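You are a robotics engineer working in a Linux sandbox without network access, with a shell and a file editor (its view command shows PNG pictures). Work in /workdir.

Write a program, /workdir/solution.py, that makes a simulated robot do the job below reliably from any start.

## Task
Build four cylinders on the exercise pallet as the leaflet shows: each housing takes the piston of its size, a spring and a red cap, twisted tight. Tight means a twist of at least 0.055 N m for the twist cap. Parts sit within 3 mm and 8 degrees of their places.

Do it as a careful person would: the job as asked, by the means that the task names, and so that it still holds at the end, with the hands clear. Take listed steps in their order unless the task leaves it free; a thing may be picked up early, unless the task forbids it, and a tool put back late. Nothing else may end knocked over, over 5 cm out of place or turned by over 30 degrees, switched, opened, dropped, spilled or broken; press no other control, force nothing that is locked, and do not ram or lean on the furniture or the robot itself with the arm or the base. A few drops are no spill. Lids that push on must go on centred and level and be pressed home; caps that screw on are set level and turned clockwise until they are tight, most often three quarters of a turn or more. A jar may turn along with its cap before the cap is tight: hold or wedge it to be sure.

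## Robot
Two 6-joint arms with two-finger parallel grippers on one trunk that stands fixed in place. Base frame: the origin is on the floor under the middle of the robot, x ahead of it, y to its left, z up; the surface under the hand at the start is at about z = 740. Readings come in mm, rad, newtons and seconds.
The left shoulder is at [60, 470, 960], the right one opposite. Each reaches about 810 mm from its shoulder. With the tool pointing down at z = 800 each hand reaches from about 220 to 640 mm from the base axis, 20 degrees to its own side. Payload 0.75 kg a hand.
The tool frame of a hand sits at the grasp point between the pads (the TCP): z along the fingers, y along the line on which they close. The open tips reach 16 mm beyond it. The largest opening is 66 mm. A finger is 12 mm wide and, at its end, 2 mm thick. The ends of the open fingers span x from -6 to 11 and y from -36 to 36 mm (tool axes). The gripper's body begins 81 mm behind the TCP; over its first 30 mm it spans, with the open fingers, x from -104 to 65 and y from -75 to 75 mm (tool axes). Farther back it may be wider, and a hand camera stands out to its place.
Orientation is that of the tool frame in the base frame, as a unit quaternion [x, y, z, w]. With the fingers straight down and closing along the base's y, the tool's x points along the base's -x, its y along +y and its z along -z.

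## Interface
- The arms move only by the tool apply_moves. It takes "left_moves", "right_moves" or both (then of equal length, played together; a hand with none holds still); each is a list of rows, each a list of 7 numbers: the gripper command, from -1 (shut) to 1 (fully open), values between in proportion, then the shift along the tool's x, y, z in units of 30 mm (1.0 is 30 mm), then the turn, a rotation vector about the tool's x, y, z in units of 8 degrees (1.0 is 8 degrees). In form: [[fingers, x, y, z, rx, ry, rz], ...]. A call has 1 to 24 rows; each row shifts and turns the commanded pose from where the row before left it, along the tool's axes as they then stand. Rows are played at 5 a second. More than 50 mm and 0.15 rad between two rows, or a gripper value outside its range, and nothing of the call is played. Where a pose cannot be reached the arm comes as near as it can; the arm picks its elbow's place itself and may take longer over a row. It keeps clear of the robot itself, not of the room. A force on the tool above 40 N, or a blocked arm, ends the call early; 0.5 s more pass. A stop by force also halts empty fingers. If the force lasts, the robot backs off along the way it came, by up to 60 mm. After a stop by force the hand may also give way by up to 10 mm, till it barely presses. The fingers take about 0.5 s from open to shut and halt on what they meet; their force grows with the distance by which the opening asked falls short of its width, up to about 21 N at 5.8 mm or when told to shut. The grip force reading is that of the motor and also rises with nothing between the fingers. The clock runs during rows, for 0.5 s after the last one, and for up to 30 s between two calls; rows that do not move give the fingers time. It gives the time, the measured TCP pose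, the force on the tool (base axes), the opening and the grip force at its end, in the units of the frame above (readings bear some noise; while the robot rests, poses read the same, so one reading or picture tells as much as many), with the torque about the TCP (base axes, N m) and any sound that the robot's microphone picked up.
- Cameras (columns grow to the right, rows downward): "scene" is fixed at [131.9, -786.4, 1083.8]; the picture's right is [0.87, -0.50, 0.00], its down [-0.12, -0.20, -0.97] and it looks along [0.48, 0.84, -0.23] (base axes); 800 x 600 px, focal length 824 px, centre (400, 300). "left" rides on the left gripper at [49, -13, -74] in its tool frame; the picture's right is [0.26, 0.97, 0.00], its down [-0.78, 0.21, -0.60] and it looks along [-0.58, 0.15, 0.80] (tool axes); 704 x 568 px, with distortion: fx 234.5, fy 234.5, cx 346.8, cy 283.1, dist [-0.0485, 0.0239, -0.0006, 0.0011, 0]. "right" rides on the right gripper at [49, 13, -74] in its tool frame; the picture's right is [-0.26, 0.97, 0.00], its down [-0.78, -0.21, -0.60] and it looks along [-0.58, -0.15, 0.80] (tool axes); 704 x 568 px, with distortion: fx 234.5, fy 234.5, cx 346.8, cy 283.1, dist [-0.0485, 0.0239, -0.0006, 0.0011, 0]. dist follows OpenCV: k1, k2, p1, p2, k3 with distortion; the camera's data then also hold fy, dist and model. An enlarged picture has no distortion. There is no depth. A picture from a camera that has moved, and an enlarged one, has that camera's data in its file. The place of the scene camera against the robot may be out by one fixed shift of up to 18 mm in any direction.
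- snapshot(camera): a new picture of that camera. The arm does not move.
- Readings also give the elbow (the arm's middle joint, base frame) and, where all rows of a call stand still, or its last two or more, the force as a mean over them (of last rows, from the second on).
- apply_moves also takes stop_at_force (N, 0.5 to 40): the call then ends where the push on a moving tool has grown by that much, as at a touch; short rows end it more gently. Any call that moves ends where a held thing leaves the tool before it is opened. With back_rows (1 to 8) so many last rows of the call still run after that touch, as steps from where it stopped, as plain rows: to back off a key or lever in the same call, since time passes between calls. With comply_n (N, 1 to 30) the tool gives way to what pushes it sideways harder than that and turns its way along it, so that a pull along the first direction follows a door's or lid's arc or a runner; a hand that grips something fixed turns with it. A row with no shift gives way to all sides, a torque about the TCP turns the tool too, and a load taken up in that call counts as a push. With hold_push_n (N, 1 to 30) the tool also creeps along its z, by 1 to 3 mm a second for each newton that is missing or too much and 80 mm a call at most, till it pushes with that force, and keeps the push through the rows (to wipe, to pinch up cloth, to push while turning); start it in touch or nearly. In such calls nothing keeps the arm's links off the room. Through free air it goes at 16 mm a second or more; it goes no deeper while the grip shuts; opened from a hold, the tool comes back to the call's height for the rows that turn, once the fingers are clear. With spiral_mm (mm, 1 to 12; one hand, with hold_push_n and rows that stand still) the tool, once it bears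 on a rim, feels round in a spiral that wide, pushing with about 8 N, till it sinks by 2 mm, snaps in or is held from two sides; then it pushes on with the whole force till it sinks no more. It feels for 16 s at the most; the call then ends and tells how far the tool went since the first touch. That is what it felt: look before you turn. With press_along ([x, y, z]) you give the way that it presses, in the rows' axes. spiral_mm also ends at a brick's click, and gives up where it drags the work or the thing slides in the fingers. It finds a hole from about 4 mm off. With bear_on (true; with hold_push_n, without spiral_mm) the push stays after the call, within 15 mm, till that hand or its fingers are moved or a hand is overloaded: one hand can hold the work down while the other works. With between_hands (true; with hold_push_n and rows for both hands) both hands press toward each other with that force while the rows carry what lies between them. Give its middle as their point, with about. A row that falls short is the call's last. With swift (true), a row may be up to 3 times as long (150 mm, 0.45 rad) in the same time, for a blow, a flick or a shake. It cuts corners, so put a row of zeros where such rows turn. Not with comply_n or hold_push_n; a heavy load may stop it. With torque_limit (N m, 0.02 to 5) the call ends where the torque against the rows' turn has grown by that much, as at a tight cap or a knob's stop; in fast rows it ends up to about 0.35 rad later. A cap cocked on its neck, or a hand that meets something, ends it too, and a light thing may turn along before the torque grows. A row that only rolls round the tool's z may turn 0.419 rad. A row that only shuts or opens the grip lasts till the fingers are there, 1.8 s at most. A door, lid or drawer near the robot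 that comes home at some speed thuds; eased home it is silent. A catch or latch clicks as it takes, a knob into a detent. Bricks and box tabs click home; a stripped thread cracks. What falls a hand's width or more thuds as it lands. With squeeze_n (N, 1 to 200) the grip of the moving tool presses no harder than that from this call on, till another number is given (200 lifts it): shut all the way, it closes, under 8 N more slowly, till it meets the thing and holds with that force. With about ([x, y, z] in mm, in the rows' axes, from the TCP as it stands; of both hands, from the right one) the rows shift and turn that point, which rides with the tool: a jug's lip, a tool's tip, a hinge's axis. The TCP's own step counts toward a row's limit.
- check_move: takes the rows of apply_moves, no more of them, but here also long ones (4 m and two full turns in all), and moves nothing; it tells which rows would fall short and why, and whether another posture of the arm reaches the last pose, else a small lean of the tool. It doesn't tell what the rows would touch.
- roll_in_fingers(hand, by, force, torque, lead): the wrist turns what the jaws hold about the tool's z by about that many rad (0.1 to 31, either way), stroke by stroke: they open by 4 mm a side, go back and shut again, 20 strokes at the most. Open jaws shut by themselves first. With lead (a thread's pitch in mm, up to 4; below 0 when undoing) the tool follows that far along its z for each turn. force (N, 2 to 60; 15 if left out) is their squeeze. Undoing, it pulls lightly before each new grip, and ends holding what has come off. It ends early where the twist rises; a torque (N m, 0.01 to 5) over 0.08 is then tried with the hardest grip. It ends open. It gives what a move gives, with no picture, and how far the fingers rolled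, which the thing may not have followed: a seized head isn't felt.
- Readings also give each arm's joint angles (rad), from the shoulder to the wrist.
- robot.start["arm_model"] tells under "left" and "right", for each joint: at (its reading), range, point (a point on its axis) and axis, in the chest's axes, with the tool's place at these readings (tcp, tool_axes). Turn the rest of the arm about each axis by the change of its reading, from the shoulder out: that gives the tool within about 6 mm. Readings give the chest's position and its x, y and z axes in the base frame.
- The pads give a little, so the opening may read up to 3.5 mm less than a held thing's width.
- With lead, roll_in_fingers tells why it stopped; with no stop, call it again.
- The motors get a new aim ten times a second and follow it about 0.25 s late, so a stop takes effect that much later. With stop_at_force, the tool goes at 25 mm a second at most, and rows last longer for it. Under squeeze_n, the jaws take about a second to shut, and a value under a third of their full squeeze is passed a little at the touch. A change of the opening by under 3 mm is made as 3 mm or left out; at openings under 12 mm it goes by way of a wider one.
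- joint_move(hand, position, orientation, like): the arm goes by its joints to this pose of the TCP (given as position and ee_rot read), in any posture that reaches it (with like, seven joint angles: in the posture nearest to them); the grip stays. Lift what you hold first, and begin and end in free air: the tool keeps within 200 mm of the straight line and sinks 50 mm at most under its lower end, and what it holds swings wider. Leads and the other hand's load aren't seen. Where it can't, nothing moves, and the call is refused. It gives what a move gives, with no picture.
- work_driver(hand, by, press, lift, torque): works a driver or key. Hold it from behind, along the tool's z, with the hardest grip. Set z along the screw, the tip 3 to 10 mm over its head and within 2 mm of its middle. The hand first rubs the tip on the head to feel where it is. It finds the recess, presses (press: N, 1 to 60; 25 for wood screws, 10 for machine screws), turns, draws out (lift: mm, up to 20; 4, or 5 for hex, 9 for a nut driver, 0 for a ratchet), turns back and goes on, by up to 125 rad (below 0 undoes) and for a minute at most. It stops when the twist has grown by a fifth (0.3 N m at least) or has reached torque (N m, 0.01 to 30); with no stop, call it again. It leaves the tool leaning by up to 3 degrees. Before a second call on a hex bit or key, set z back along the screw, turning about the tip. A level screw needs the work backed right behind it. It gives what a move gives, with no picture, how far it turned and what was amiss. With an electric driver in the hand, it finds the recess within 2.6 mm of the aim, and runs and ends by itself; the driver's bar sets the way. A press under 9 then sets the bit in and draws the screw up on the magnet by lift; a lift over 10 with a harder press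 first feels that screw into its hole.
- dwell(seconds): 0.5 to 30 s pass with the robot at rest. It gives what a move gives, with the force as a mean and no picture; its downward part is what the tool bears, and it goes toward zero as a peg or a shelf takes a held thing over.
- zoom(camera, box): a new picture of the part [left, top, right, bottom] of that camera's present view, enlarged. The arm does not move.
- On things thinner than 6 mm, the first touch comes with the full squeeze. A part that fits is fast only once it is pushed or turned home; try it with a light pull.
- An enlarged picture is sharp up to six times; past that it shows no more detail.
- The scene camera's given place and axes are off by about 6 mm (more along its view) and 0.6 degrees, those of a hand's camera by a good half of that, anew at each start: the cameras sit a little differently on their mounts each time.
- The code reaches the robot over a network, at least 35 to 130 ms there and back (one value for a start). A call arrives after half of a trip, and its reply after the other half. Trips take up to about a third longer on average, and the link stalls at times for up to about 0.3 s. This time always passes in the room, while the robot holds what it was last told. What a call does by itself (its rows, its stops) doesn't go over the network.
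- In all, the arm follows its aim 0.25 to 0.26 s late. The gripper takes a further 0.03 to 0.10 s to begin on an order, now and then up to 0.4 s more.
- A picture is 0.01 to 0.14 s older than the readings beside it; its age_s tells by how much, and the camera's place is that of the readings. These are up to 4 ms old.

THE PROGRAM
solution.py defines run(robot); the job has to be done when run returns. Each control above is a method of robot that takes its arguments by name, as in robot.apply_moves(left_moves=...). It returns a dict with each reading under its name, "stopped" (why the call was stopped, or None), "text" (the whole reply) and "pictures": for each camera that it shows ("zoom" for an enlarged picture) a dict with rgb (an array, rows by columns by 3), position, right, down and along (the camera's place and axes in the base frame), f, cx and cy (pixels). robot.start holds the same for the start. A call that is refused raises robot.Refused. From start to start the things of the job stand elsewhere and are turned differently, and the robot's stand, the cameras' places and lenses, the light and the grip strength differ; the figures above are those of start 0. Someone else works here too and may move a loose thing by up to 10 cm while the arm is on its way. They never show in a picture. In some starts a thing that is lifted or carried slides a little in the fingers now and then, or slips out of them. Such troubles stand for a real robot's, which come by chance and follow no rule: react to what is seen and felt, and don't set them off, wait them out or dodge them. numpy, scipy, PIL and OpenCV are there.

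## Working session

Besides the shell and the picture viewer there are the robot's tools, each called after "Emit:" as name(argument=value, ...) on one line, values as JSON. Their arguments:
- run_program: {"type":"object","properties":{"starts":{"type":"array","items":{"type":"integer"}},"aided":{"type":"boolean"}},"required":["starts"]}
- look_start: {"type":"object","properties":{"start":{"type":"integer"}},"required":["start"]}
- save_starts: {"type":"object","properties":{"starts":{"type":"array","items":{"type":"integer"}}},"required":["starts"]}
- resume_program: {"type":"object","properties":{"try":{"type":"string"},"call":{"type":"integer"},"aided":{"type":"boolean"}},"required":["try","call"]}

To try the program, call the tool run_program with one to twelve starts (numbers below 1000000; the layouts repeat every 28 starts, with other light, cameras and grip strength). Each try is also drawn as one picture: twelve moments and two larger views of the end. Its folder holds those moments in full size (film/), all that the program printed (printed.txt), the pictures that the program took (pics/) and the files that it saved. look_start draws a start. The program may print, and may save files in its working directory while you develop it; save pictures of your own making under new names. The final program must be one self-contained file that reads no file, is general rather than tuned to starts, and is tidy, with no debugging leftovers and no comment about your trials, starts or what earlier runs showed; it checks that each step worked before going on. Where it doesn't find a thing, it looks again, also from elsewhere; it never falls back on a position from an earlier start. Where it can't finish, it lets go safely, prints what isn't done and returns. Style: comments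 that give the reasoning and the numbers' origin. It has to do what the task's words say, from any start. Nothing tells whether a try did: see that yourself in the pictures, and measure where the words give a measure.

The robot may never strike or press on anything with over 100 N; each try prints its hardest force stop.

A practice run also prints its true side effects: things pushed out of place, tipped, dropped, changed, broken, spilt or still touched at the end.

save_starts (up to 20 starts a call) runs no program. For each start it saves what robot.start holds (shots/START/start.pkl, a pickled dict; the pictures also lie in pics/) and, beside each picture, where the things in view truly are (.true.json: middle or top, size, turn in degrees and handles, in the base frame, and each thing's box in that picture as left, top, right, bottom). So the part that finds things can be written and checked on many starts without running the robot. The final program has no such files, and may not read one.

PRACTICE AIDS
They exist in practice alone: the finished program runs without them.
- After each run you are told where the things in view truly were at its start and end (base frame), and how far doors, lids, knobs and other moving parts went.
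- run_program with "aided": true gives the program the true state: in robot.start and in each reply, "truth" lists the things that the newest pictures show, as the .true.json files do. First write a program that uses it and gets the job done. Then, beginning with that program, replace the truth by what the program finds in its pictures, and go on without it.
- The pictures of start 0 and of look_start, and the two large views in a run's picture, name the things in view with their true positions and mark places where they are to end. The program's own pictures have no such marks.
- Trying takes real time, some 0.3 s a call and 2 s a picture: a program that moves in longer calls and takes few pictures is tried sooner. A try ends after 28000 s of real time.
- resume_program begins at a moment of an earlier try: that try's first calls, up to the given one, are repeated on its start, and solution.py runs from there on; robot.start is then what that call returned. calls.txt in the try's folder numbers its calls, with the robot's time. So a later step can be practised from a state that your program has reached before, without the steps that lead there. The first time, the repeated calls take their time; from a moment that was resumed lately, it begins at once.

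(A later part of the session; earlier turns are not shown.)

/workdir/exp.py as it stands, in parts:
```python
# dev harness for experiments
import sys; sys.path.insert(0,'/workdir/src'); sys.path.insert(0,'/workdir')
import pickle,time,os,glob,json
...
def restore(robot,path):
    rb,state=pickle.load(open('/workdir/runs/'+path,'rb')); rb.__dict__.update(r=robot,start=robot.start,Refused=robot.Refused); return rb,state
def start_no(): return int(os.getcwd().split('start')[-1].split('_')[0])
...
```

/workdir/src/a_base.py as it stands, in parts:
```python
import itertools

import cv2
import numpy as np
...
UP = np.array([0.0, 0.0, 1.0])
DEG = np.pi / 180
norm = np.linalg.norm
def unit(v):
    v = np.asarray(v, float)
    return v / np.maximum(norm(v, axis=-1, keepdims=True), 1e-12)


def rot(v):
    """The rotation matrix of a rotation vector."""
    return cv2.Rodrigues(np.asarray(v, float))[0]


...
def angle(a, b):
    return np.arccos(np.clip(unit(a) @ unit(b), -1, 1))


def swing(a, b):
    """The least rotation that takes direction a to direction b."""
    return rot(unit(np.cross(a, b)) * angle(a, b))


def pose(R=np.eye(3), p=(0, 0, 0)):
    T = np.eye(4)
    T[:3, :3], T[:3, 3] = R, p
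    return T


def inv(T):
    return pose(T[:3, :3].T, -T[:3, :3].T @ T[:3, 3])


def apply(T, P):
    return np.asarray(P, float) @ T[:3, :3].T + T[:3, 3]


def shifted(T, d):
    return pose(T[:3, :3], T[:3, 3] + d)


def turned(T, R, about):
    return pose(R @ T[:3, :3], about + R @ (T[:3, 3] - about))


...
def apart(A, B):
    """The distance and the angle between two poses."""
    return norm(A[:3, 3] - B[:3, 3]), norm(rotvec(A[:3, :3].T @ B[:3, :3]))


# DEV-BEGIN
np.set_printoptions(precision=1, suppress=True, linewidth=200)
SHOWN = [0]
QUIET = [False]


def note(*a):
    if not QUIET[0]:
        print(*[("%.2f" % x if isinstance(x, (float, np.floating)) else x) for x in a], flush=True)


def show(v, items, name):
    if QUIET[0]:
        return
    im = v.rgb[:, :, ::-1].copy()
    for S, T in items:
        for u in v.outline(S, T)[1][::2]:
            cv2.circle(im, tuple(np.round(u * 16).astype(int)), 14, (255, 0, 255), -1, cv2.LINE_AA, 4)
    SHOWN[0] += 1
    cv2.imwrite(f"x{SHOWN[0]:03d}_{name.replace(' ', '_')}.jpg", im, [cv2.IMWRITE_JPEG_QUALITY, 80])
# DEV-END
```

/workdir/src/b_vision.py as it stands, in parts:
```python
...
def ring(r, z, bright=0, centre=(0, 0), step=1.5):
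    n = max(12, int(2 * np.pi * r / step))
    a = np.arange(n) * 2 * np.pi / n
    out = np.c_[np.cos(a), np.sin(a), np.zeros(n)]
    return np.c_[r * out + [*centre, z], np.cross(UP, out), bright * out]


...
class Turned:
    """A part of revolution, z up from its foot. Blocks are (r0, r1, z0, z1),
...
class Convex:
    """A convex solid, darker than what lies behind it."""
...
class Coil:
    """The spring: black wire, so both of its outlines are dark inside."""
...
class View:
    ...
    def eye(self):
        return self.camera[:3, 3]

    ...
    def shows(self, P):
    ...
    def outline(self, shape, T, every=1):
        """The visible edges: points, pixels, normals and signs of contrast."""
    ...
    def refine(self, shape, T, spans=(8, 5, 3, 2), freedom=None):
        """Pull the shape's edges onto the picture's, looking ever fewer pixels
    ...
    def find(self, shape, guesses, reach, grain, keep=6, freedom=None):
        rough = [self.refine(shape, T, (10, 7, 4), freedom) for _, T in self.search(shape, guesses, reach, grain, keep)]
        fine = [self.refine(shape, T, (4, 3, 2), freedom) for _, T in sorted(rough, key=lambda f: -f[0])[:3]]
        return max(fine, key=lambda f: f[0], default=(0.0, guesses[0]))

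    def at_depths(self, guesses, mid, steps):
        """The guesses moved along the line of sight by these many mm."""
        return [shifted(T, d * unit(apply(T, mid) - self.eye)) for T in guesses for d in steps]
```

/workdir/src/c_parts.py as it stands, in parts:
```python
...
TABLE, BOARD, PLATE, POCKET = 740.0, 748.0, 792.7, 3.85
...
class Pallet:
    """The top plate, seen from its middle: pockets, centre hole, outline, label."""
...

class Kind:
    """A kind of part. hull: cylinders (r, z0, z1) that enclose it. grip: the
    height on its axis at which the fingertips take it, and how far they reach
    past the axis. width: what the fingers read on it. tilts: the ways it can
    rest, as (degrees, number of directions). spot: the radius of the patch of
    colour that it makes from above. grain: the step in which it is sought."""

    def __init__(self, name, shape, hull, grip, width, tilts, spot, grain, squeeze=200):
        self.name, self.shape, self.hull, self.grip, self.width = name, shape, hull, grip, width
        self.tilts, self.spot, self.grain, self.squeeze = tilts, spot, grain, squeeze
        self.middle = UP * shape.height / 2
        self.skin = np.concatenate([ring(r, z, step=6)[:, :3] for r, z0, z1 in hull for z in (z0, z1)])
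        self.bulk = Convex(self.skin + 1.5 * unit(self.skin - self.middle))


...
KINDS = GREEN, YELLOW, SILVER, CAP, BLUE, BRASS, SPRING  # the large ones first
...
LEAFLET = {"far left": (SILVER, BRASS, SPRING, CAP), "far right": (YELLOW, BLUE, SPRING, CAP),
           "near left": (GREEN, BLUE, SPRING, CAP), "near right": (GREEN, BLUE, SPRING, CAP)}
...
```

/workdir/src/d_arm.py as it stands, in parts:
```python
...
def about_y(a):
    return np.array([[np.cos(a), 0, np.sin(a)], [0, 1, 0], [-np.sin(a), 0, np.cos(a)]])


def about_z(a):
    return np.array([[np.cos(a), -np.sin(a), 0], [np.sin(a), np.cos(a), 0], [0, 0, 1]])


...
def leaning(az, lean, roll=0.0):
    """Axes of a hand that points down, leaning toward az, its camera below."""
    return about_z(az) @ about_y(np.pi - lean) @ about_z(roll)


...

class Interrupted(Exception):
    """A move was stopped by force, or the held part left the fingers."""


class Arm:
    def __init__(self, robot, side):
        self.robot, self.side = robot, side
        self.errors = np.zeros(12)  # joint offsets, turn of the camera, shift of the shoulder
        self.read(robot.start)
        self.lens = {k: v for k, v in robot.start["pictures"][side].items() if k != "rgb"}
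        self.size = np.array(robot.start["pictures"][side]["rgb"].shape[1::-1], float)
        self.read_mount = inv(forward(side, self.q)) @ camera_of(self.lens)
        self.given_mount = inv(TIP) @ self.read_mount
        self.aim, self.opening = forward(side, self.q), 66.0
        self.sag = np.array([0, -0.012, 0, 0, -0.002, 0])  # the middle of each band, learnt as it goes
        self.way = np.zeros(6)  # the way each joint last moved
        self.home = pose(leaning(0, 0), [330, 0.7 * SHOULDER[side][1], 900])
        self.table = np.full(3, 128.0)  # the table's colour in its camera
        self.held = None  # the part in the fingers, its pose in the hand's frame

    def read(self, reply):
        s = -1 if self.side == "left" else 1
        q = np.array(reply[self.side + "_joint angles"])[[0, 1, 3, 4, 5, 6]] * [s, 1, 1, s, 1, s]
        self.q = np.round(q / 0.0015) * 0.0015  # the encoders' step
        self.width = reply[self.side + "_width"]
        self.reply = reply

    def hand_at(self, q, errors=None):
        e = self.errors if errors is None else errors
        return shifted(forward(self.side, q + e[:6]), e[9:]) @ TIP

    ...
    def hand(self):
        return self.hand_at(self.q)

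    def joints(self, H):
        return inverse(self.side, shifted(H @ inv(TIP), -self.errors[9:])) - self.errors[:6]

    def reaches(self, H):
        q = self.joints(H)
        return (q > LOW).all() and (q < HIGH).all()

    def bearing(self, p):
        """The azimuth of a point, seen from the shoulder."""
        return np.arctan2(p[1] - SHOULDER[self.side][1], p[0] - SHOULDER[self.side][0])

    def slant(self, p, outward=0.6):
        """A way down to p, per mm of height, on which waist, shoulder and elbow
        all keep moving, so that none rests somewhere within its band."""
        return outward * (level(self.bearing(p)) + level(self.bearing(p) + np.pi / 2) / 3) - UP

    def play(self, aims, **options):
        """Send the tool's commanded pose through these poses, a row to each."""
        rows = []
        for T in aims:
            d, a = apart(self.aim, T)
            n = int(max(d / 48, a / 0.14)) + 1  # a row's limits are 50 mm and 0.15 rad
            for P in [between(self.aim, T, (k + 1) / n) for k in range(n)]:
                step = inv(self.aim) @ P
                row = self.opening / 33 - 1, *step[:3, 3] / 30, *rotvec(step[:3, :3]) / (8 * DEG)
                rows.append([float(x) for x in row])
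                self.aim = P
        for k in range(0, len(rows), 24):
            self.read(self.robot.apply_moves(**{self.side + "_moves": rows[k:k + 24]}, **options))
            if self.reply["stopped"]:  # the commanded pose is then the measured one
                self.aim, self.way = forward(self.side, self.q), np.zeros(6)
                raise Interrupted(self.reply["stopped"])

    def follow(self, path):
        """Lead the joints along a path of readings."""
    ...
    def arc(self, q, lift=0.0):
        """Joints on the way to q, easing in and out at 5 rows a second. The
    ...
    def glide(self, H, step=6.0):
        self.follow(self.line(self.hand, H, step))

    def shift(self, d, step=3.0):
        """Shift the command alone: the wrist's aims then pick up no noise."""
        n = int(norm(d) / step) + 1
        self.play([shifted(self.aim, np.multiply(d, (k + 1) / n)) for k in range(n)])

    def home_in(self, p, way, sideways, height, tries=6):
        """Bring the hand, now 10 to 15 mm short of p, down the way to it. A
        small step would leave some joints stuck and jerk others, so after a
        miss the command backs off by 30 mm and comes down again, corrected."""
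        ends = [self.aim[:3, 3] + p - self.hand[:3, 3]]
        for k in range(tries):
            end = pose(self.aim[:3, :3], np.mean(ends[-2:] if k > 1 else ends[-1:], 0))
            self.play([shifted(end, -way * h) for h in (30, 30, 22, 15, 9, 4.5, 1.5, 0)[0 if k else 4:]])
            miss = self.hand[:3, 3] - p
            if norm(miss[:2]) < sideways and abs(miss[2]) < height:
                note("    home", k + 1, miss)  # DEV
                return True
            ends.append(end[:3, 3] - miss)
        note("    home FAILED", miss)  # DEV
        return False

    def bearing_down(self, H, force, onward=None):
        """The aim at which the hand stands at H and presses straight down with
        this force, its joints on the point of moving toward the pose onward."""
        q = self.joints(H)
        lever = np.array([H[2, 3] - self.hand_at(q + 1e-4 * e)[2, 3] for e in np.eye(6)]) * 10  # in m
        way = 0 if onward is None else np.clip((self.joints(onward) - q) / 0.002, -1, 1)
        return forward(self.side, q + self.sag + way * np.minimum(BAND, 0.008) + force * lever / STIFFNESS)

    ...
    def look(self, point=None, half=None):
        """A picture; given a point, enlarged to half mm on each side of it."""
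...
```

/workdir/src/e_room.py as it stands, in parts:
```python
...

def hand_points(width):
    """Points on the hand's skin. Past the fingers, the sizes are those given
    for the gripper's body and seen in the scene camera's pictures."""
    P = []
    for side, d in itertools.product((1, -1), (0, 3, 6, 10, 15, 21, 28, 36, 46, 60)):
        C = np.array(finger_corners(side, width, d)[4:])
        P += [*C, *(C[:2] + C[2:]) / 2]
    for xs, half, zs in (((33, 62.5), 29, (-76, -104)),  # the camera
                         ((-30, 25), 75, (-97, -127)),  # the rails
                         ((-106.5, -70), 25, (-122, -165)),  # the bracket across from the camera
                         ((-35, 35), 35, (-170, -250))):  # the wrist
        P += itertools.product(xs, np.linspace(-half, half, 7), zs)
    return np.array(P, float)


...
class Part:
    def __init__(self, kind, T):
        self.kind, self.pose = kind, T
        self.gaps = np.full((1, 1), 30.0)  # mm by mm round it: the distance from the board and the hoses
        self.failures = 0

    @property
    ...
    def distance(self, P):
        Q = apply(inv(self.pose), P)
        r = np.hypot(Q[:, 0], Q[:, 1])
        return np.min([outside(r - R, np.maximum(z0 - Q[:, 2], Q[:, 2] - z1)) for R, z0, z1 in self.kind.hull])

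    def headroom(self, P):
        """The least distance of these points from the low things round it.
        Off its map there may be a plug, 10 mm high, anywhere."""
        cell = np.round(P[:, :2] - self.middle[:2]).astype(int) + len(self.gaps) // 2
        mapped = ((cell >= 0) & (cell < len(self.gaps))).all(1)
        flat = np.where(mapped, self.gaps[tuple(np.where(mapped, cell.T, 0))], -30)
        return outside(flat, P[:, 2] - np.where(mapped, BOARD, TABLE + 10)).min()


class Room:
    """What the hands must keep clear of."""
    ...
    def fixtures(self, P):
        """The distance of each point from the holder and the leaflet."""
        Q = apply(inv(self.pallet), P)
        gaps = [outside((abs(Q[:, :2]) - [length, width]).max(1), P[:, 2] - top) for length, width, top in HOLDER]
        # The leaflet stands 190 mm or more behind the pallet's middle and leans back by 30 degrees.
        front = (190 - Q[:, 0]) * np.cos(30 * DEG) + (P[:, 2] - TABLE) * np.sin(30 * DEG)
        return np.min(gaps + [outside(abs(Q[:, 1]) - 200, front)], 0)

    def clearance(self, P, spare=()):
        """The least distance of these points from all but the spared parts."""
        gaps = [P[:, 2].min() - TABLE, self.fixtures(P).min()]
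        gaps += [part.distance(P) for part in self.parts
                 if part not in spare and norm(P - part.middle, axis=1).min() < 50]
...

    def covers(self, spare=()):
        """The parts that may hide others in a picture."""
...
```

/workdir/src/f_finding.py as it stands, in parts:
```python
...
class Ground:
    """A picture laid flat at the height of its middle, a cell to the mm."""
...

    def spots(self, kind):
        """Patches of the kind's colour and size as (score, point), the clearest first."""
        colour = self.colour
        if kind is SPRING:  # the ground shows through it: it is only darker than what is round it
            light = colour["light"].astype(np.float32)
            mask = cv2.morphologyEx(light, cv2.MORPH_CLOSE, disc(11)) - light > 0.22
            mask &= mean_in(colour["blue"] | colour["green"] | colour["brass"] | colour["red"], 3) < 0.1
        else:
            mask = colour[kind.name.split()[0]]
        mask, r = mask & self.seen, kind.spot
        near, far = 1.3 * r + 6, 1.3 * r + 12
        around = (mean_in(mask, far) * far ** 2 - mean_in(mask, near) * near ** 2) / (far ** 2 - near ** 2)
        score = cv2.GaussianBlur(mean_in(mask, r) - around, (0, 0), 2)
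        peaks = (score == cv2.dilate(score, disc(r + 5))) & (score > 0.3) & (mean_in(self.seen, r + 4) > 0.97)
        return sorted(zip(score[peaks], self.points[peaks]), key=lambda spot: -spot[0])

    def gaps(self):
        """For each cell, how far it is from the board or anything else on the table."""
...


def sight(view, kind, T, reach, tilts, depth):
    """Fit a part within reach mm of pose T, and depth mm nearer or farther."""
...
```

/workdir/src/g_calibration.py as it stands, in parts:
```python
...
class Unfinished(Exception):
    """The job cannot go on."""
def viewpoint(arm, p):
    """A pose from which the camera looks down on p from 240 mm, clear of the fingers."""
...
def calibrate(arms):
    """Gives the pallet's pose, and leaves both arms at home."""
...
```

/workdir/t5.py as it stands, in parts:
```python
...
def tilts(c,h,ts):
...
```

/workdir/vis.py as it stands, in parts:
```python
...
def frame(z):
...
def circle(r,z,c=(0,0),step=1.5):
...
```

```bash
cd /workdir && python3 - <<'E'
s=open('src/c_parts.py').read()
i=s.index('class Kind'); j=s.index('KINDS =')
s=s[:i]+'''@dataclass(eq=False)
class Kind:
    name: str  # its colour, then what it is
    shape: object
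    hull: list  # cylinders (r, z0, z1) that enclose it
    tilts: tuple  # the ways it can rest: (degrees, number of directions)
    spot: float  # the radius of the patch of colour that it makes from above
    grain: float  # the step in which it is sought in a picture
    grip: float  # the height on its axis at which the fingertips take it
    past: float  # how far they reach past the axis
    width: float  # what lies between them then
    mouth: float  # the height of its foot over the pocket's floor as it begins to go in
    seat: float  # that height when it is home
    sink: float  # how far in it must be to be let go
    dip: float  # it goes in with its outer edge first, tipped by this angle
    squeeze: float = 200

    def __post_init__(self):
        self.middle = UP * self.shape.height / 2
        self.skin = np.concatenate([ring(r, z, step=6)[:, :3] for r, z0, z1 in self.hull for z in (z0, z1)])
        self.bulk = Convex(self.skin + 1.5 * unit(self.skin - self.middle))


def housing(colour, bore):
    shape = Turned([(17.35, 20, 0.65, 24.15), (17.35, 19.4, 0, 25), (bore, 12.3, 0, 24), (0, 20, 0.65, 4)],
                   [(20, 0.65, 0), (20, 24.15, 0), (19.4, 25, 0), (17.35, 25, 1), (12.3, 24, -1), (bore, 24, 1)],
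                   [(20, 0.65, 24.15)], 1.5)
    return Kind(colour + " housing", shape, [(20, 0, 25)], ((0, 1), (20, 8), (90, 12)), spot=18, grain=1.0,
                grip=15, past=2, width=40, mouth=POCKET, seat=0, sink=2.2, dip=4 * DEG)


def piston(colour, r):
    shape = Turned([(0, r, 0.5, 3.95), (0, 4.27, 0, 23.8), (0, 3.7, 0, 24.4)],
                   [(r, 0.5, 0), (r, 3.95, 0), (4.27, 23.8, 0), (1.9, 24.4, 1), (4.27, 3.95, 0)],
                   [(r, 0.5, 3.95), (4.27, 3.95, 23.8)], 0.9)
    return Kind(colour + " piston", shape, [(r, 0, 4), (4.3, 4, 24.4)], ((0, 1), (27, 10), (102, 30)), spot=6, grain=0.7,
                grip=17, past=2, width=8.5, mouth=24, seat=2.95, sink=5, dip=8 * DEG)


PALLET = Pallet()
GREEN, YELLOW, SILVER = housing("green", 10.8), housing("yellow", 10.8), housing("silver", 8.5)
BLUE, BRASS = piston("blue", 9.75), piston("brass", 7.8)
SPRING = Kind("black spring", Coil(), [(7, 0, 17.45)], ((0, 1), (90, 19)), spot=6, grain=0.5,
              grip=11.5, past=2, width=14, mouth=24, seat=6.4, sink=2.5, dip=0, squeeze=8)
CAP = Kind("red cap", Turned([(4.9, 20, 4.4, 7.2), (5.2, 19.2, 4.4, 8), (4.9, 14, 0, 7.2)],
                             [(20, 4.4, 0), (20, 7.2, 0), (4.9, 7.4, 1)], [(20, 4.4, 7.2)], 1.5),
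           [(16, 0, 4.4), (20, 4.4, 8)], ((0, 1), (18, 6)), spot=18, grain=1.0,
           grip=5, past=0, width=40, mouth=25, seat=21.95, sink=1.8, dip=5 * DEG)
'''+s[j:]
open('src/c_parts.py','w').write(s)
s=open('src/a_base.py').read()
s=s.replace("import itertools\n","import itertools\nfrom dataclasses import dataclass\n")
i=s.index('# DEV-BEGIN')
s=s[:i]+'''# DEV-BEGIN
np.set_printoptions(precision=1, suppress=True, linewidth=200)
SHOWN = [0]
QUIET = [False]
ROBOT = [None]


def note(*a):
    with open("log.txt", "a") as f:
        print("#%d" % getattr(ROBOT[0], "n", 0), *[("%.2f" % x if isinstance(x, (float, np.floating)) else x) for x in a], file=f)


def show(v, items, name):
    if QUIET[0]:
        return
    im = v.rgb[:, :, ::-1].copy()
    for S, T in items:
        for u in v.outline(S, T)[1][::2]:
            cv2.circle(im, tuple(np.round(u * 16).astype(int)), 14, (255, 0, 255), -1, cv2.LINE_AA, 4)
    n = getattr(ROBOT[0], "n", 0)
    cv2.imwrite(f"x{n:04d}_{name.replace(' ', '_')}.jpg", im, [cv2.IMWRITE_JPEG_QUALITY, 80])
    import pickle
    pickle.dump((v.f, v.centre, v.camera, v.table, v.covers, items), open(f"x{n:04d}.pkl", "wb")) if KEEP[0] else None


KEEP = [False]
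# DEV-END
'''
open('src/a_base.py','w').write(s)

s=open('src/d_arm.py').read()
s=s.replace('''class Interrupted(Exception):
    """A move was stopped by force, or the held part left the fingers."""''','''class Mishap(Exception):
    """Something went wrong that another try may mend."""''').replace("raise Interrupted(","raise Mishap(")
i=s.index('    def home_in'); j=s.index('    def bearing_down')
s=s[:i]+'''    def home_in(self, p, way, sideways, height, tries=6):
        """Bring the hand, now 15 mm or less short of p, down the way to it. A
        small step would leave some joints stuck and jerk others, so after a
        miss the command backs off by 30 mm and comes down again, corrected."""
        ends = [self.aim[:3, 3] + p - self.hand[:3, 3]]
        for k in range(tries):
            end = pose(self.aim[:3, :3], np.mean(ends[-2:] if k > 1 else ends[-1:], 0))
            run_up = 4 if self.hand[2, 3] - p[2] > 7 else 0
            self.play([shifted(end, -way * h) for h in (30, 30, 22, 15, 9, 4.5, 1.5, 0)[run_up:]])
            miss = self.hand[:3, 3] - p
            if norm(miss[:2]) < sideways and abs(miss[2]) < height:
                note("    home", k + 1, miss)  # DEV
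                return True
            note("    home miss", miss)  # DEV
            ends.append(end[:3, 3] - miss)
        note("    home FAILED", miss)  # DEV
        return False

'''+s[j:]
s=s.replace('''    def shift(self, d, step=3.0):''','''    def rise(self, height):
        self.glide(shifted(self.hand, UP * height), 5)

    def shift(self, d, step=3.0):''')
open('src/d_arm.py','w').write(s)
E
cat > src/h_planning.py <<'E'
from g_calibration import *  # DEV
# ---------------------------------------------------------------- planning
# The fingers always close across a part's axis. What counts then is the pitch,
# the angle between the hand and that axis: it is the hand's lean once the part
# is upright, and the far pockets are within reach only with a good lean.

STAGES = ((-175, 0), (-175, 70), (-175, -70), (-230, 0))  # bare table that both arms reach, from the pallet


@dataclass
class Grasp:
    cost: float
    arm: Arm
    hand: np.ndarray
    way: np.ndarray  # the way in, per mm of height
    opening: float


def gripping(kind, turn, pitch, past):
    """The hand's pose in the part's frame."""
    R = leaning(turn, pitch)
    return pose(R, UP * kind.grip + R[:, 2] * past)


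def carrying(X, foot, az, tilt):
    """The hand's pose that puts the foot of a part held as X there, its top tipped toward az."""
    R = swing(X[:3, 2], UP)
    R = about_z(az) @ about_y(tilt) @ about_z(np.pi / 2 - np.arctan2(R[1, 1], R[0, 1])) @ R
    return pose(R, foot - R @ X[:3, 3])


def strain(arm, H):
    """A cost for a pose: the forearm's roll is the softest joint, and near a
    straight wrist or elbow small steps take large turns."""
    q = arm.joints(H)
    return 1.2 * abs(q[3]) + 10 * max(0, 0.45 - q[4]) + 6 * max(0, 0.7 - q[2])


def reaches_along(arm, H, way):
    return all(arm.reaches(shifted(H, -way * back)) for back in (-3, 40))


def way_in(room, arm, kind, X, pocket):
    """The best (cost, azimuth of the hand) for setting in a part held as X; None if there is none."""
    floor, options = room.floor(pocket), []
    for turn in np.arange(-70, 71, 10) * DEG:
        az = arm.bearing(floor) + turn
        H = carrying(X, floor + UP * (kind.mouth - kind.sink), az, kind.dip)
        if reaches_along(arm, H, arm.slant(floor)):
            options.append((2 * abs(turn) + strain(arm, H), az, H))
    for cost, az, H in sorted(options, key=lambda option: option[0]):
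        if room.clearance(apply(H, hand_points(kind.width + 14)), room.built[pocket]) > 3:
            return cost, az
    return None


def frames(part):
    """The part's frame with its y level; for a spring, with either end as its top."""
    axis = part.pose[:3, 2]
    for z in (axis, -axis) if part.kind is SPRING else (axis,):
        y = unit(np.cross(UP, z)) if abs(z[2]) < 0.9999 else np.array([0, 1.0, 0])
        yield pose(np.c_[np.cross(y, z), y, z], part.middle - z * part.kind.middle[2])


def approach(room, arm, part, H):
    """The best way in and opening for the hand's pose H, as a Grasp; None if it would hit something."""
    p, best = H[:3, 3], None
    ways = arm.slant(p), arm.slant(p, 0.3), H[:3, 2] / -H[2, 2], -UP
    for (i, way), (j, spare) in itertools.product(enumerate(ways), enumerate((16, 11, 7))):
        cost = 0.4 * i + 0.6 * j
        if (best and cost >= best.cost) or not reaches_along(arm, H, way):
            continue
        P = apply(H, hand_points(part.kind.width + spare))
        P = np.concatenate([P - way * back for back in (0, 4, 8, 13, 19, 27, 38)])
        hard, soft = room.clearance(P, [part]), part.headroom(P)
        own = part.distance(P)
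        # The edge of the board or a hose only nudges a finger aside.
        cost += 2.5 * max(0, 4 - hard) + 1.5 * max(0, 3 - soft) + 1.5 * max(0, 3.5 - own)
        if hard > 1 and soft > -4 and own > 1 and (not best or cost < best.cost):
            best = Grasp(cost, arm, H, way, part.kind.width + spare)
    return best


def plan(room, arms, part, pocket):
    """The best grasp on a part that is meant for this pocket; None if there is none."""
    kind, options, pitches = part.kind, [], range(10, 111, 5)
    for arm in arms:
        # Straight in if it can be, and with some degrees to spare; else by way of
        # the table, where a part can be stood up, or at the least turned round.
        direct = {pitch: way_in(room, arm, kind, inv(gripping(kind, 0, pitch * DEG, kind.past)), pocket)
                  for pitch in pitches if pitch < 60}
        onward = {pitch: direct[pitch][0] + 1.5 * sum(not direct.get(pitch + d) for d in (-5, 5)) if direct.get(pitch)
                  else 12 + 0.2 * max(0, pitch - 55) if pitch <= 70 else 22 for pitch in pitches}
        for F, turn, pitch in itertools.product(frames(part), range(0, 360, 15), pitches):
            H = F @ gripping(kind, turn * DEG, pitch * DEG, kind.past)
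            lean = np.arccos(-H[2, 2])
            if abs(F[2, 2]) < 0.5:  # on a lying part, a leaning fingertip reaches low enough with its corner
                H = F @ gripping(kind, turn * DEG, pitch * DEG, kind.past * (1 - np.sin(lean)))
            if lean < 53 * DEG and abs(H[2, 1]) < 0.35 and arm.reaches(H):
                again = sum(apart(H, failed)[1] < 25 * DEG for failed in part.failed)
                cost = onward[pitch] + strain(arm, H) + 8 * abs(H[2, 1]) + 2 * abs(lean - 22 * DEG) + 5 * again
                options.append((cost, arm, H))
    best = None
    for cost, arm, H in sorted(options, key=lambda option: option[0]):
        if best and cost >= best.cost:
            break
        grasp = approach(room, arm, part, H)
        if grasp and (not best or grasp.cost + cost < best.cost):
            best = grasp
            best.cost += cost
    return best


def way_down(room, arms, arm, pocket):
    """The hand's pose that sets the held part down on the table for a better
    grasp: on its foot, or so nearly that it rights itself, or else lying."""
    kind, X = arm.held.kind, arm.held.pose
    stages = [apply(room.pallet, [x, y, TABLE - PLATE]) for x, y in STAGES]
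    stage = max(stages, key=lambda p: min([110] + [norm(part.middle - p) for part in room.loose]))
    for tilt in (0, 6, 12, 18, kind.tilts[-1][0]):
        options = []
        for az in np.arange(0, 360, 20) * DEG:
            H = carrying(X, stage, az, tilt * DEG)
            H = shifted(H, UP * (TABLE - Part(kind, H @ X).lowest))
            P = apply(H, hand_points(kind.width + 14))
            if reaches_along(arm, H, -UP) and room.clearance(P) > 1.5 and room.clearance(P[P[:, 2] > -1e9][apply(inv(H), P)[:, 2] < -50]) > 6:
                cost = strain(arm, H)
                if tilt > 45:
                    grasp = plan(room, arms, Part(kind, H @ X), pocket)
                    cost += grasp.cost if grasp else 99
                options.append((cost, H))
        if options:
            return min(options, key=lambda option: option[0])[1]
    return None
E
python3 - <<'E'
s=open('/workdir/src/h_planning.py').read()
s=s.replace('''            P = apply(H, hand_points(kind.width + 14))
            if reaches_along(arm, H, -UP) and room.clearance(P) > 1.5 and room.clearance(P[P[:, 2] > -1e9][apply(inv(H), P)[:, 2] < -50]) > 6:
''','''            if reaches_along(arm, H, -UP) and room.clearance(apply(H, hand_points(kind.width + 14))) > 1.5:
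''')
open('/workdir/src/h_planning.py','w').write(s)
s=open('/workdir/src/e_room.py').read()
s=s.replace('''    for xs, half, zs in (((33, 62.5), 29, (-76, -104)),  # the camera''','''    for xs, half, zs in (((33, 65), 31, (-73, -104)),  # the camera''')
s=s.replace('''    for the gripper's body and seen in the scene camera's pictures."""''','''    for the gripper's body and seen in the scene camera's pictures, with 3 mm to spare."""''')
s=s.replace("((-106.5, -70), 25, (-122, -165))","((-109, -70), 28, (-119, -165))").replace("((-30, 25), 75, (-97, -127))","((-33, 28), 78, (-94, -127))")
s=s.replace("        self.failures = 0\n","        self.failed = []  # the hand's poses in grasps that came to nothing\n")
s=s.replace("def hand_points(width):","@cache\ndef hand_points(width):")
s=s.replace('''        self.gaps = np.full((1, 1), 30.0)  # mm by mm round it: the distance from the board and the hoses
''','''        self.gaps = None  # mm by mm round it, the distance from the board and the hoses
''')
s=s.replace('''        Off its map there may be a plug, 10 mm high, anywhere."""
''','''        Off its map there may be a plug, 10 mm high, anywhere."""
        if self.gaps is None:
            return np.inf
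''')
open('/workdir/src/e_room.py','w').write(s)
s=open('/workdir/src/a_base.py').read()
s=s.replace("from dataclasses import dataclass\n","from dataclasses import dataclass\nfrom functools import cache\n")
open('/workdir/src/a_base.py','w').write(s)
E
python3 --version
cat > src/i_job.py <<'E'
from h_planning import *  # DEV
# ---------------------------------------------------------------- the job

SLIGHTLY = ((0, 1), (9, 6))  # the tilts tried on a part whose pose is roughly known
OVERHEAD = 757.0  # the height at which parts are sought from above: the middle of one on a board


class Job:
    def __init__(self, robot):
        self.arms = [Arm(robot, side) for side in ("left", "right")]
        self.arm = self.arms[0]  # the one at work; the other waits at home
        self.room = Room()
        self.blanks = []  # (kind, point) of spots that turned out to be something else
        self.last_seen = {}  # where a part of each kind was before it went missing
        self.tight = []

    # ------------------------------------------------------------ getting about

    def travel(self, arm, H):
        """Take the hand to H over everything that is known or may be in the way."""
        if arm is not self.arm:
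            self.travel(self.arm, self.arm.home)
            self.arm = arm
        P = hand_points(round(arm.opening if arm.held is None else arm.held.kind.width))
        if arm.held:
            P = np.r_[P, apply(arm.held.pose, arm.held.kind.skin)]
        ends = [apply(T, P) for T in (arm.hand, H)]
        need = min(15, *map(self.room.clearance, ends)) - 1

        def clear(Q):
            # A part not yet seen may stand up to 785 high, so the hand climbs away from both ends.
            least = min(800, *(E[:, 2].min() + 0.4 * norm(Q[0, :2] - E[0, :2]) for E in ends))
            return Q[:, 2].min() > least - 3 and self.room.clearance(Q) > need

        for lift in (0, 0.05, 0.1, 0.15, 0.22, 0.3):
            path = arm.arc(arm.joints(H), lift)
            if all(clear(apply(arm.hand_at(q), P)) for q in path):
                break
        note("  travel", arm.side, H[:3, 3], "lift", lift, "rows", len(path), "q", arm.joints(H))  # DEV
        arm.follow(path)

    def recover(self):
        """After a mishap: keep what the fingers still hold, and get clear."""
        arm = self.arm
        if arm.held and not self.holds(arm):
            self.last_seen[arm.held.kind] = arm.hand[:3, 3]
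            arm.held = None
        if arm.held is None:
            arm.fingers(max(arm.opening, arm.width + 12))
        if arm.hand[2, 3] < 860:
            arm.rise(30)

    @staticmethod
    def holds(arm):
        """The pads give by up to 3.5 mm."""
        return -4.5 < arm.width - arm.held.kind.width < 1.5

    # ------------------------------------------------------------ finding

    def missing(self):
        """The kinds of which some are still to be built in."""
        return {kind for pocket, kinds in LEAFLET.items() for kind in kinds[len(self.room.built[pocket]):]}

    def scan(self, point, wanted, least):
        """Look down on the table round a point and bring the list of loose parts
        up to date. Spots count from the score least. Gives the wanted parts seen."""
        point, room = np.array([*point[:2], OVERHEAD]), self.room
        arm = self.arms[int(point[1] < room.pallet[1, 3])]
        if abs(point[1] - room.pallet[1, 3]) < 80 and point[0] < room.pallet[0, 3]:
            arm = self.arm
        H = viewpoint(arm, point)
        if H is None:
            return []
        self.travel(arm, H)
        view = arm.look()
        ground, found = Ground(view, point, 120), []
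        show(view, [], "scan")  # DEV

        def shows_at(part):
            return view.eye + (part.middle - view.eye) * (OVERHEAD - view.eye[2]) / (part.middle[2] - view.eye[2])

        for kind in [kind for kind in KINDS if kind in self.missing()]:
            spots = ground.spots(kind)
            old = [part for part in room.loose if part.kind is kind and ground.shows(shows_at(part), kind.spot + 10)]
            for part in old:
                here = any(norm(p - shows_at(part)) < 10 for _, p in spots)
                if not here or (kind is wanted and norm(part.middle - point) < 40):
                    room.loose.remove(part)  # gone, or about to be taken and so measured anew
            for score, p in spots:
                view.covers = [(part.kind.bulk, part.pose) for part in room.parts]
                known = any(part.kind is kind and norm(p - shows_at(part)) < 10 for part in room.loose)
                before = [part for part in old if norm(p - shows_at(part)) < 10]
                blank = any(k is kind and norm(p - q) < 8 for k, q in self.blanks)
                if known or not view.shows(p[None])[0]:
                    continue
                if before or (score > (least if kind is wanted else 0.6) and not blank and room.fixtures(p[None]) > 4):
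                    part = self.recognise(arm, kind, p)
                    if part:
                        part.failed = before[0].failed if before else []
                        room.loose.append(part)
                        found.append(part)
                    else:
                        self.blanks.append((kind, p))
        return [part for part in found if part.kind is wanted]

    def recognise(self, arm, kind, p):
        """The part that makes a spot at p, if an enlarged picture bears it out."""
        view = arm.look(p, 58)
        view.covers += self.room.covers()
        score, T = sight(view, kind, pose(p=p - kind.middle), 10, kind.tilts, 7)
        part = Part(kind, T)
        note("  recognise", kind.name, score, part.middle, "tilt", angle(T[:3, 2], UP) / DEG, "low", part.lowest)  # DEV
        show(view, [(kind.shape, T)], "rec")  # DEV
        if score < 0.45 or not TABLE - 12 < part.lowest < BOARD + 20:
            return None
        view.covers.append((kind.bulk, T))
        part.gaps = Ground(view, np.array([*part.middle[:2], BOARD]), 45).gaps()
        return settled(part)

    def seek(self, kind):
        """A loose part of this kind, just seen from straight above."""
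        room = self.room
        side = -1 if kind in (SPRING, CAP) else 1  # where its board is
        grid = [(x, side * y) for y in (220, 370, -220, -370, 500, -500) for x in (-50, 110)]
        grid += [(-170, y) for y in (0, 180, -180, 360, -360)] + [(140, 0)]
        for least in (0.6, 0.3):
            places = [apply(room.pallet, [x, y, 0]) for x, y in grid]
            if kind in self.last_seen:  # it has been moved by 100 mm at the most, or has rolled
                near = [self.last_seen[kind] + [x, y, 0] for x, y in ((0, 0), (-80, 0), (0, 70), (0, -70), (70, 0))]
                places = near + sorted(places, key=lambda p: norm(p - near[0]))
            while True:
                known = sorted((part for part in room.loose if part.kind is kind), key=self.order)
                if not known and not places:
                    break
                point = known[0].middle if known else places.pop(0)
                for part in self.scan(point, kind, least):
                    if norm(part.middle[:2] - point[:2]) < 40:
                        self.last_seen.pop(kind, None)
                        return part
                if known:
                    note("  GONE", kind.name, point)  # DEV
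                    room.loose = [part for part in room.loose if part is not known[0]]
                    places = [point + [x, y, 0] for x, y in ((-80, 0), (0, 70), (0, -70), (70, 0))] + places
            self.blanks = []
        raise Unfinished(f"no {kind.name} was found")

    def order(self, part):
        """Parts that gave no trouble come first, and of them the one just set down or else the nearest."""
        return len(part.failed), norm(part.middle - apply(self.room.pallet, [*STAGES[0], 0]))

    def watch(self, arm, part, reach):
        """Measure a loose part from close by."""
        view = arm.look(part.middle, part.kind.shape.radius + reach + 14)
        view.covers += self.room.covers([part])
        score, T = sight(view, part.kind, part.pose, reach, SLIGHTLY, reach / 2)
        note("  watch", part.kind.name, score, "moved", apply(T, part.kind.middle) - part.middle, "tilt", angle(T[:3, 2], UP) / DEG, "low", Part(part.kind, T).lowest)  # DEV
        show(view, [(part.kind.shape, T)], "watch")  # DEV
        if score < 0.4:
            raise Mishap(f"the {part.kind.name} is not where it was")
        part.pose = T
        settled(part)

    def measure_held(self, arm, view):
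        """Measure how the part sits in the fingers. It can only swing about the line between them."""
        part = arm.held
        score, T = sight(view, part.kind, arm.hand @ part.pose, 6, SLIGHTLY, 3)
        if score < 0.55:
            swung = [turned(arm.hand @ part.pose, rot(arm.hand[:3, 1] * a * DEG), arm.hand[:3, 3]) for a in (-50, -25, 25, 50)]
            score, T = max([(score, T)] + [sight(view, part.kind, S, 10, SLIGHTLY, 5) for S in swung], key=lambda fit: fit[0])
        X = inv(arm.hand) @ T
        note("  held", score, "slid", X[:3, 3] - part.pose[:3, 3], "swung", angle(X[:3, 2], part.pose[:3, 2]) / DEG, "pitch", angle(X[:3, 2], -UP) / DEG, "w", arm.width)  # DEV
        if score < 0.35 or not self.holds(arm):
            show(view, [(part.kind.shape, T)], "held")  # DEV
            raise Mishap(f"the {part.kind.name} is not in the fingers as it was")
        part.pose = X

    # ------------------------------------------------------------ taking and setting down

    def take(self, part, pocket):
        kind = part.kind
        for _ in range(3):
            grasp = plan(self.room, self.arms, part, pocket)
            if grasp is None:
                part.failed.append(np.eye(4))
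                raise Mishap(f"no way to grasp the {kind.name}")
            arm, H, way = grasp.arm, grasp.hand, grasp.way
            note(" grasp", arm.side, "cost", grasp.cost, "lean", np.arccos(-H[2, 2]) / DEG, "pitch", angle(-H[:3, 2], part.pose[:3, 2]) / DEG, "way", way, "open", grasp.opening)  # DEV
            part.failed.append(H)
            arm.opening = grasp.opening
            self.travel(arm, shifted(H, -40 * way))
            middle, axis = part.middle, part.pose[:3, 2]
            self.watch(arm, part, 16)
            if angle(axis, part.pose[:3, 2]) < 9 * DEG:
                break
            part.failed.pop()
        H = turned(shifted(H, part.middle - middle), swing(axis, part.pose[:3, 2]), part.middle)
        offset, height = H[:3, 3] - part.middle, 1.2 if kind is CAP or abs(axis[2]) < 0.5 else 2.0
        arm.glide(shifted(H, -13 * way))
        self.watch(arm, part, 6)
        for _ in range(3):
            arm.home_in(part.middle + offset, way, 1.6, height)
            self.watch(arm, part, 5)
            miss = arm.hand[:3, 3] - part.middle - offset
            if norm(miss[:2]) < 2.6 and abs(miss[2]) < height + 0.5:
                break
        else:
            raise Mishap(f"the hand did not get to the {kind.name}")
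        arm.fingers(0, kind.squeeze)
        note("  shut", "miss", miss, "w", arm.width)  # DEV
        X = inv(arm.hand) @ part.pose
        X[1, 3] -= apply(X, kind.middle)[1]  # the fingers have centred it
        if kind is SPRING and X[2, 2] > 0:  # its top is the end toward the hand
            X = X @ pose(about_y(np.pi), 2 * kind.middle)
        arm.held = Part(kind, X)
        self.room.loose.remove(part)
        if not self.holds(arm):
            arm.held, arm.opening = None, grasp.opening
            self.room.loose.append(part)
            raise Mishap(f"the fingers did not close on the {kind.name}")
        arm.rise(32)
        self.measure_held(arm, arm.look(apply(arm.hand, arm.held.middle), kind.shape.radius + 22))

    def release(self, arm):
        """Open the fingers and lift them off. Gives the part, where it was let go."""
        part = Part(arm.held.kind, arm.hand @ arm.held.pose)
        arm.held = None
        arm.fingers(part.kind.width + 14, part.kind.squeeze)
        arm.rise(28)
        return part

    def set_down(self, arm, pocket):
        H = way_down(self.room, self.arms, arm, pocket)
        if H is None:
            raise Unfinished(f"there is no place to set the {arm.held.kind.name} down")
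        self.travel(arm, shifted(H, 25 * UP))
        self.measure_held(arm, arm.look(apply(arm.hand, arm.held.middle), arm.held.kind.shape.radius + 22))

        def height():
            return Part(arm.held.kind, arm.hand @ arm.held.pose).lowest - TABLE

        arm.glide(shifted(arm.hand, UP * (7 - height())), 4)
        self.lower(arm, -UP, height, 0)
        note("  set down", height(), "tilt", angle((arm.hand @ arm.held.pose)[:3, 2], UP) / DEG)  # DEV
        self.room.loose.append(self.release(arm))

    @staticmethod
    def lower(arm, way, height, goal, excess=3.0):
        """Step along the way till height() is down to the goal, or the hand has
        fallen excess mm behind its command, which is a push of about 2 N."""
        lag = arm.hand[2, 3] - arm.aim[2, 3]
        while height() > goal + 0.3 and arm.hand[2, 3] - arm.aim[2, 3] < lag + excess:
            arm.shift(way * np.clip(height() - goal, 1.0, 2.0))
            note("    lower", height(), "lag", arm.hand[2, 3] - arm.aim[2, 3] - lag, arm.hand[:3, 3])  # DEV

    # ------------------------------------------------------------ building

    def see_pocket(self, view, pocket, others=()):
        """The point of the pocket's floor that lies under its housing's axis, as this picture has it."""
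        room, fingers = self.room, view.covers
        view.covers = fingers + list(others) + room.covers()
        score, T = view.find(PALLET, view.at_depths([room.pallet], np.zeros(3), (-2, 0, 2)), 4, 0.7, freedom=3)
        floor = room.floor(pocket) + (T[:3, 3] - room.pallet[:3, 3] if score > 0.3 else 0)
        shown = [(PALLET, T)]  # DEV
        text = "pallet %.2f %s" % (score, T[:3, 3] - room.pallet[:3, 3])  # DEV
        if room.built[pocket]:  # the housing has 0.7 mm of play
            housing = room.built[pocket][0]
            view.covers = fingers + list(others) + room.covers([housing])
            score, T = view.refine(housing.kind.shape, pose(p=floor), (8, 5, 3, 2), 2)
            text += " housing %.2f %s" % (score, T[:3, 3] - floor)  # DEV
            shown.append((housing.kind.shape, T))  # DEV
            if score > 0.3 and norm(T[:3, 3] - floor) < 2:
                floor = T[:3, 3]
        note("   ", text)  # DEV
        view.shown = shown  # DEV
        view.covers = fingers
        return floor

    def see_both(self, arm, pocket):
        """Measure the held part and its place in one picture, so that the arm's errors cancel."""
        kind = arm.held.kind
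        view = arm.look((apply(arm.hand, arm.held.middle) + self.room.floor(pocket) + UP * kind.mouth / 2) / 2, 52)
        fingers = view.covers
        view.covers = fingers + self.room.covers()
        self.measure_held(arm, view)
        view.covers = fingers
        floor = self.see_pocket(view, pocket, [(kind.shape, arm.hand @ arm.held.pose)])
        show(view, view.shown + [(kind.shape, arm.hand @ arm.held.pose)], "both")  # DEV
        return floor

    def insert(self, arm, pocket, az):
        """Bring the held part in on a slant with its outer edge low: that edge
        goes in first, and the far wall then guides the rest. True if it is in."""
        kind, way = arm.held.kind, arm.slant(self.room.floor(pocket))
        drop = kind.hull[0][0] * np.sin(kind.dip)  # of the outer edge below the foot's middle
        centred = kind.mouth - drop  # the foot's height as the inner edge goes in
        entry = UP * centred - way * (2 * drop + 1.2)
        if kind is SPRING:  # it has to pass over the rod first
            entry = UP * (kind.mouth + 5) - 0.8 * (way + UP)
        axes = about_z(az)

        def foot():
            return (arm.hand @ arm.held.pose)[:3, 3]

        floor = self.room.floor(pocket)
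        self.travel(arm, carrying(arm.held.pose, floor + entry - 28 * way, az, kind.dip))
        floor = self.see_both(arm, pocket)
        arm.glide(carrying(arm.held.pose, floor + entry - 12 * way, az, kind.dip))
        for _ in range(4):
            arm.home_in(arm.hand[:3, 3] + floor + entry - foot(), way, 1.0, 1.2)
            floor = self.see_both(arm, pocket)
            miss = foot() - floor - entry
            miss = (miss + way * miss[2] * (kind is not SPRING)) @ axes  # from the line that it should come down
            note("  entry miss", miss, "tilt", (arm.hand @ arm.held.pose)[:3, 2] @ axes / DEG)  # DEV
            if abs(miss[0]) < 1.4 and abs(miss[1]) < 1.0 and abs(miss[2]) < 2:
                break
        else:
            return False

        def height():
            return foot()[2] - floor[2]

        deep = max(kind.mouth - kind.sink - 2, kind.seat + 0.2)
        if kind is not SPRING:
            self.lower(arm, way, height, centred)
        self.lower(arm, -UP + 0.3 * (way + UP), height, deep, 2.5)
        floor = self.see_both(arm, pocket)
        note("  down", (foot() - floor) @ axes, "sunk", kind.mouth - height(), "tilt", (arm.hand @ arm.held.pose)[:3, 2] @ axes / DEG)  # DEV
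        return kind.mouth - height() > kind.sink and norm((foot() - floor)[:2]) < 3.5

    def seated(self, arm, pocket, kind):
        """The part in its place, if the picture shows it there."""
        room = self.room
        seat = pose(p=room.floor(pocket) + UP * kind.seat)
        view = arm.look(room.floor(pocket) + UP * 15, 48)
        floor = self.see_pocket(view, pocket, [(kind.shape, seat)])
        seat = pose(p=floor + UP * kind.seat)
        view.covers = view.covers + room.covers()
        if kind.seat in (0, CAP.seat):
            score, T = sight(view, kind, seat, 4, ((0, 1), (6, 6)), 2)
        else:
            score, T = view.find(kind.shape, [seat @ pose(about_z(k * np.pi / 6)) for k in range(12 if kind is SPRING else 1)], 2, 0.3, freedom=2)
        off = T[:3, 3] - seat[:3, 3]
        note(" seated?", kind.name, score, off, "tilt", angle(T[:3, 2], UP) / DEG, "n", len(view.outline(kind.shape, T)[0]))  # DEV
        show(view, [(kind.shape, T)], "seated")  # DEV
        if kind in (SPRING, BLUE, BRASS) or (score > 0.4 and norm(off[:2]) < 2 and abs(off[2]) < 1.6 and angle(T[:3, 2], UP) < 3 * DEG):
            return Part(kind, pose(p=room.floor(pocket) + UP * kind.seat))
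        self.room.loose.append(Part(kind, T))
        return None

    def fill(self, pocket, kind):
        misses = 0
        for _ in range(16):
            try:
                if self.arm.held is None:
                    self.take(self.seek(kind), pocket)
                arm = self.arm
                route = way_in(self.room, arm, kind, arm.held.pose, pocket)
                if route is None or misses >= 4:
                    self.set_down(arm, pocket)
                    misses = 0
                elif self.insert(arm, pocket, route[1]):
                    self.release(arm)
                    part = self.seated(arm, pocket, kind)
                    if part:
                        return self.room.built[pocket].append(part)
                else:
                    misses += 1
                    arm.rise(25)
            except Mishap as mishap:
                note("MISHAP", mishap)  # DEV
                self.recover()
        raise Unfinished(f"the {kind.name} would not go into the {pocket} pocket")

    def work(self):
        if self.room.pallet is None:
            self.room.pallet = calibrate(self.arms)
        for step, pocket in itertools.product(range(4), LEAFLET):
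            if len(self.room.built[pocket]) == step:
                self.checkpoint(f"{step} {pocket}")  # DEV
                self.fill(pocket, LEAFLET[pocket][step])
        self.checkpoint("tighten")  # DEV
        self.travel(self.arm, self.arm.home)


def settled(part):
    """What stands on a flat surface is quite upright; a few degrees are the fit's error."""
    axis = part.pose[:3, 2]
    if abs(axis[2]) > np.cos(5 * DEG):
        part.pose = turned(part.pose, swing(axis, UP * np.sign(axis[2])), part.middle)
    return part
E
python3 - <<'E'
s=open('/workdir/src/f_finding.py').read()
s=s.replace('''    def spots(self, kind):''','''    def shows(self, p, r):
        """Whether all within r of p is in the picture."""
        near = norm(self.points - p, axis=-1) < r
        return near.sum() > 3 * r * r and self.seen[near].all()

    def spots(self, kind):''')
open('/workdir/src/f_finding.py','w').write(s)
E
cat > devrun.py <<'E'
# dev harness
import sys; sys.path.insert(0,'/workdir/src')
import pickle,os,glob,json,time,traceback
import a_base
from i_job import *
import c_parts
class Counted:
    def __init__(s,robot,n=0): s.__dict__.update(r=robot,n=n,start=robot.start,Refused=robot.Refused)
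    def __getattr__(s,name):
        if name.startswith('__'): raise AttributeError(name)
        def f(**k):
            s.n+=1; r=getattr(s.r,name)(**k)
            if r.get('stopped'): note('STOPPED',r['stopped'])
            if r.get('sound'): note('SOUND',r['sound'])
            return r
        return f
    def __getstate__(s): return {'n':s.n}
    def __setstate__(s,d): s.__dict__.update(d)
class Stop(BaseException): pass
class Pk(pickle.Pickler):
    def persistent_id(s,o): return o.name if isinstance(o,Kind) else None
class Un(pickle.Unpickler):
    def persistent_load(s,n): return [k for k in KINDS if k.name==n][0]
STOP=[None]; T0=time.time()
def checkpoint(job,name):
    rb=job.arms[0].robot
    for a in job.arms: a.reply={k:v for k,v in a.reply.items() if k!='pictures'}
    with open(f"ck_{name.replace(' ','_')}.pkl",'wb') as f: Pk(f).dump(job)
    note('=====',name,'t',int(job.arm.reply['time_s']),'real',int(time.time()-T0))
    if STOP[0] and name.startswith(STOP[0]): raise Stop()
Job.checkpoint=checkpoint
def load(path):
    return Un(open(path if path.startswith('/') else '/workdir/runs/'+path,'rb')).load()
def start_no(): return int(os.getcwd().split('start')[-1].split('_')[0])
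def main(robot,resume=None,stop=None,work=None):
    STOP[0]=stop
    if resume:
        job=load(resume); rb=job.arms[0].robot; rb.__dict__.update(r=robot,start=robot.start,Refused=robot.Refused)
    else:
        rb=Counted(robot); job=Job(rb)
    a_base.ROBOT[0]=rb
    try:
        (work or Job.work)(job); print('DONE')
    except Stop: print('stop')
    except Exception:
        e=traceback.format_exc(); note(e); print(e[-400:])
    print('calls',rb.n,'real',int(time.time()-T0))
E
cat > solution.py <<'E'
import sys; sys.path.insert(0,'/workdir')
import devrun
def run(robot): devrun.main(robot,stop='1')
E
python3 -c "import devrun"
```

```text
Python 3.13.15
```

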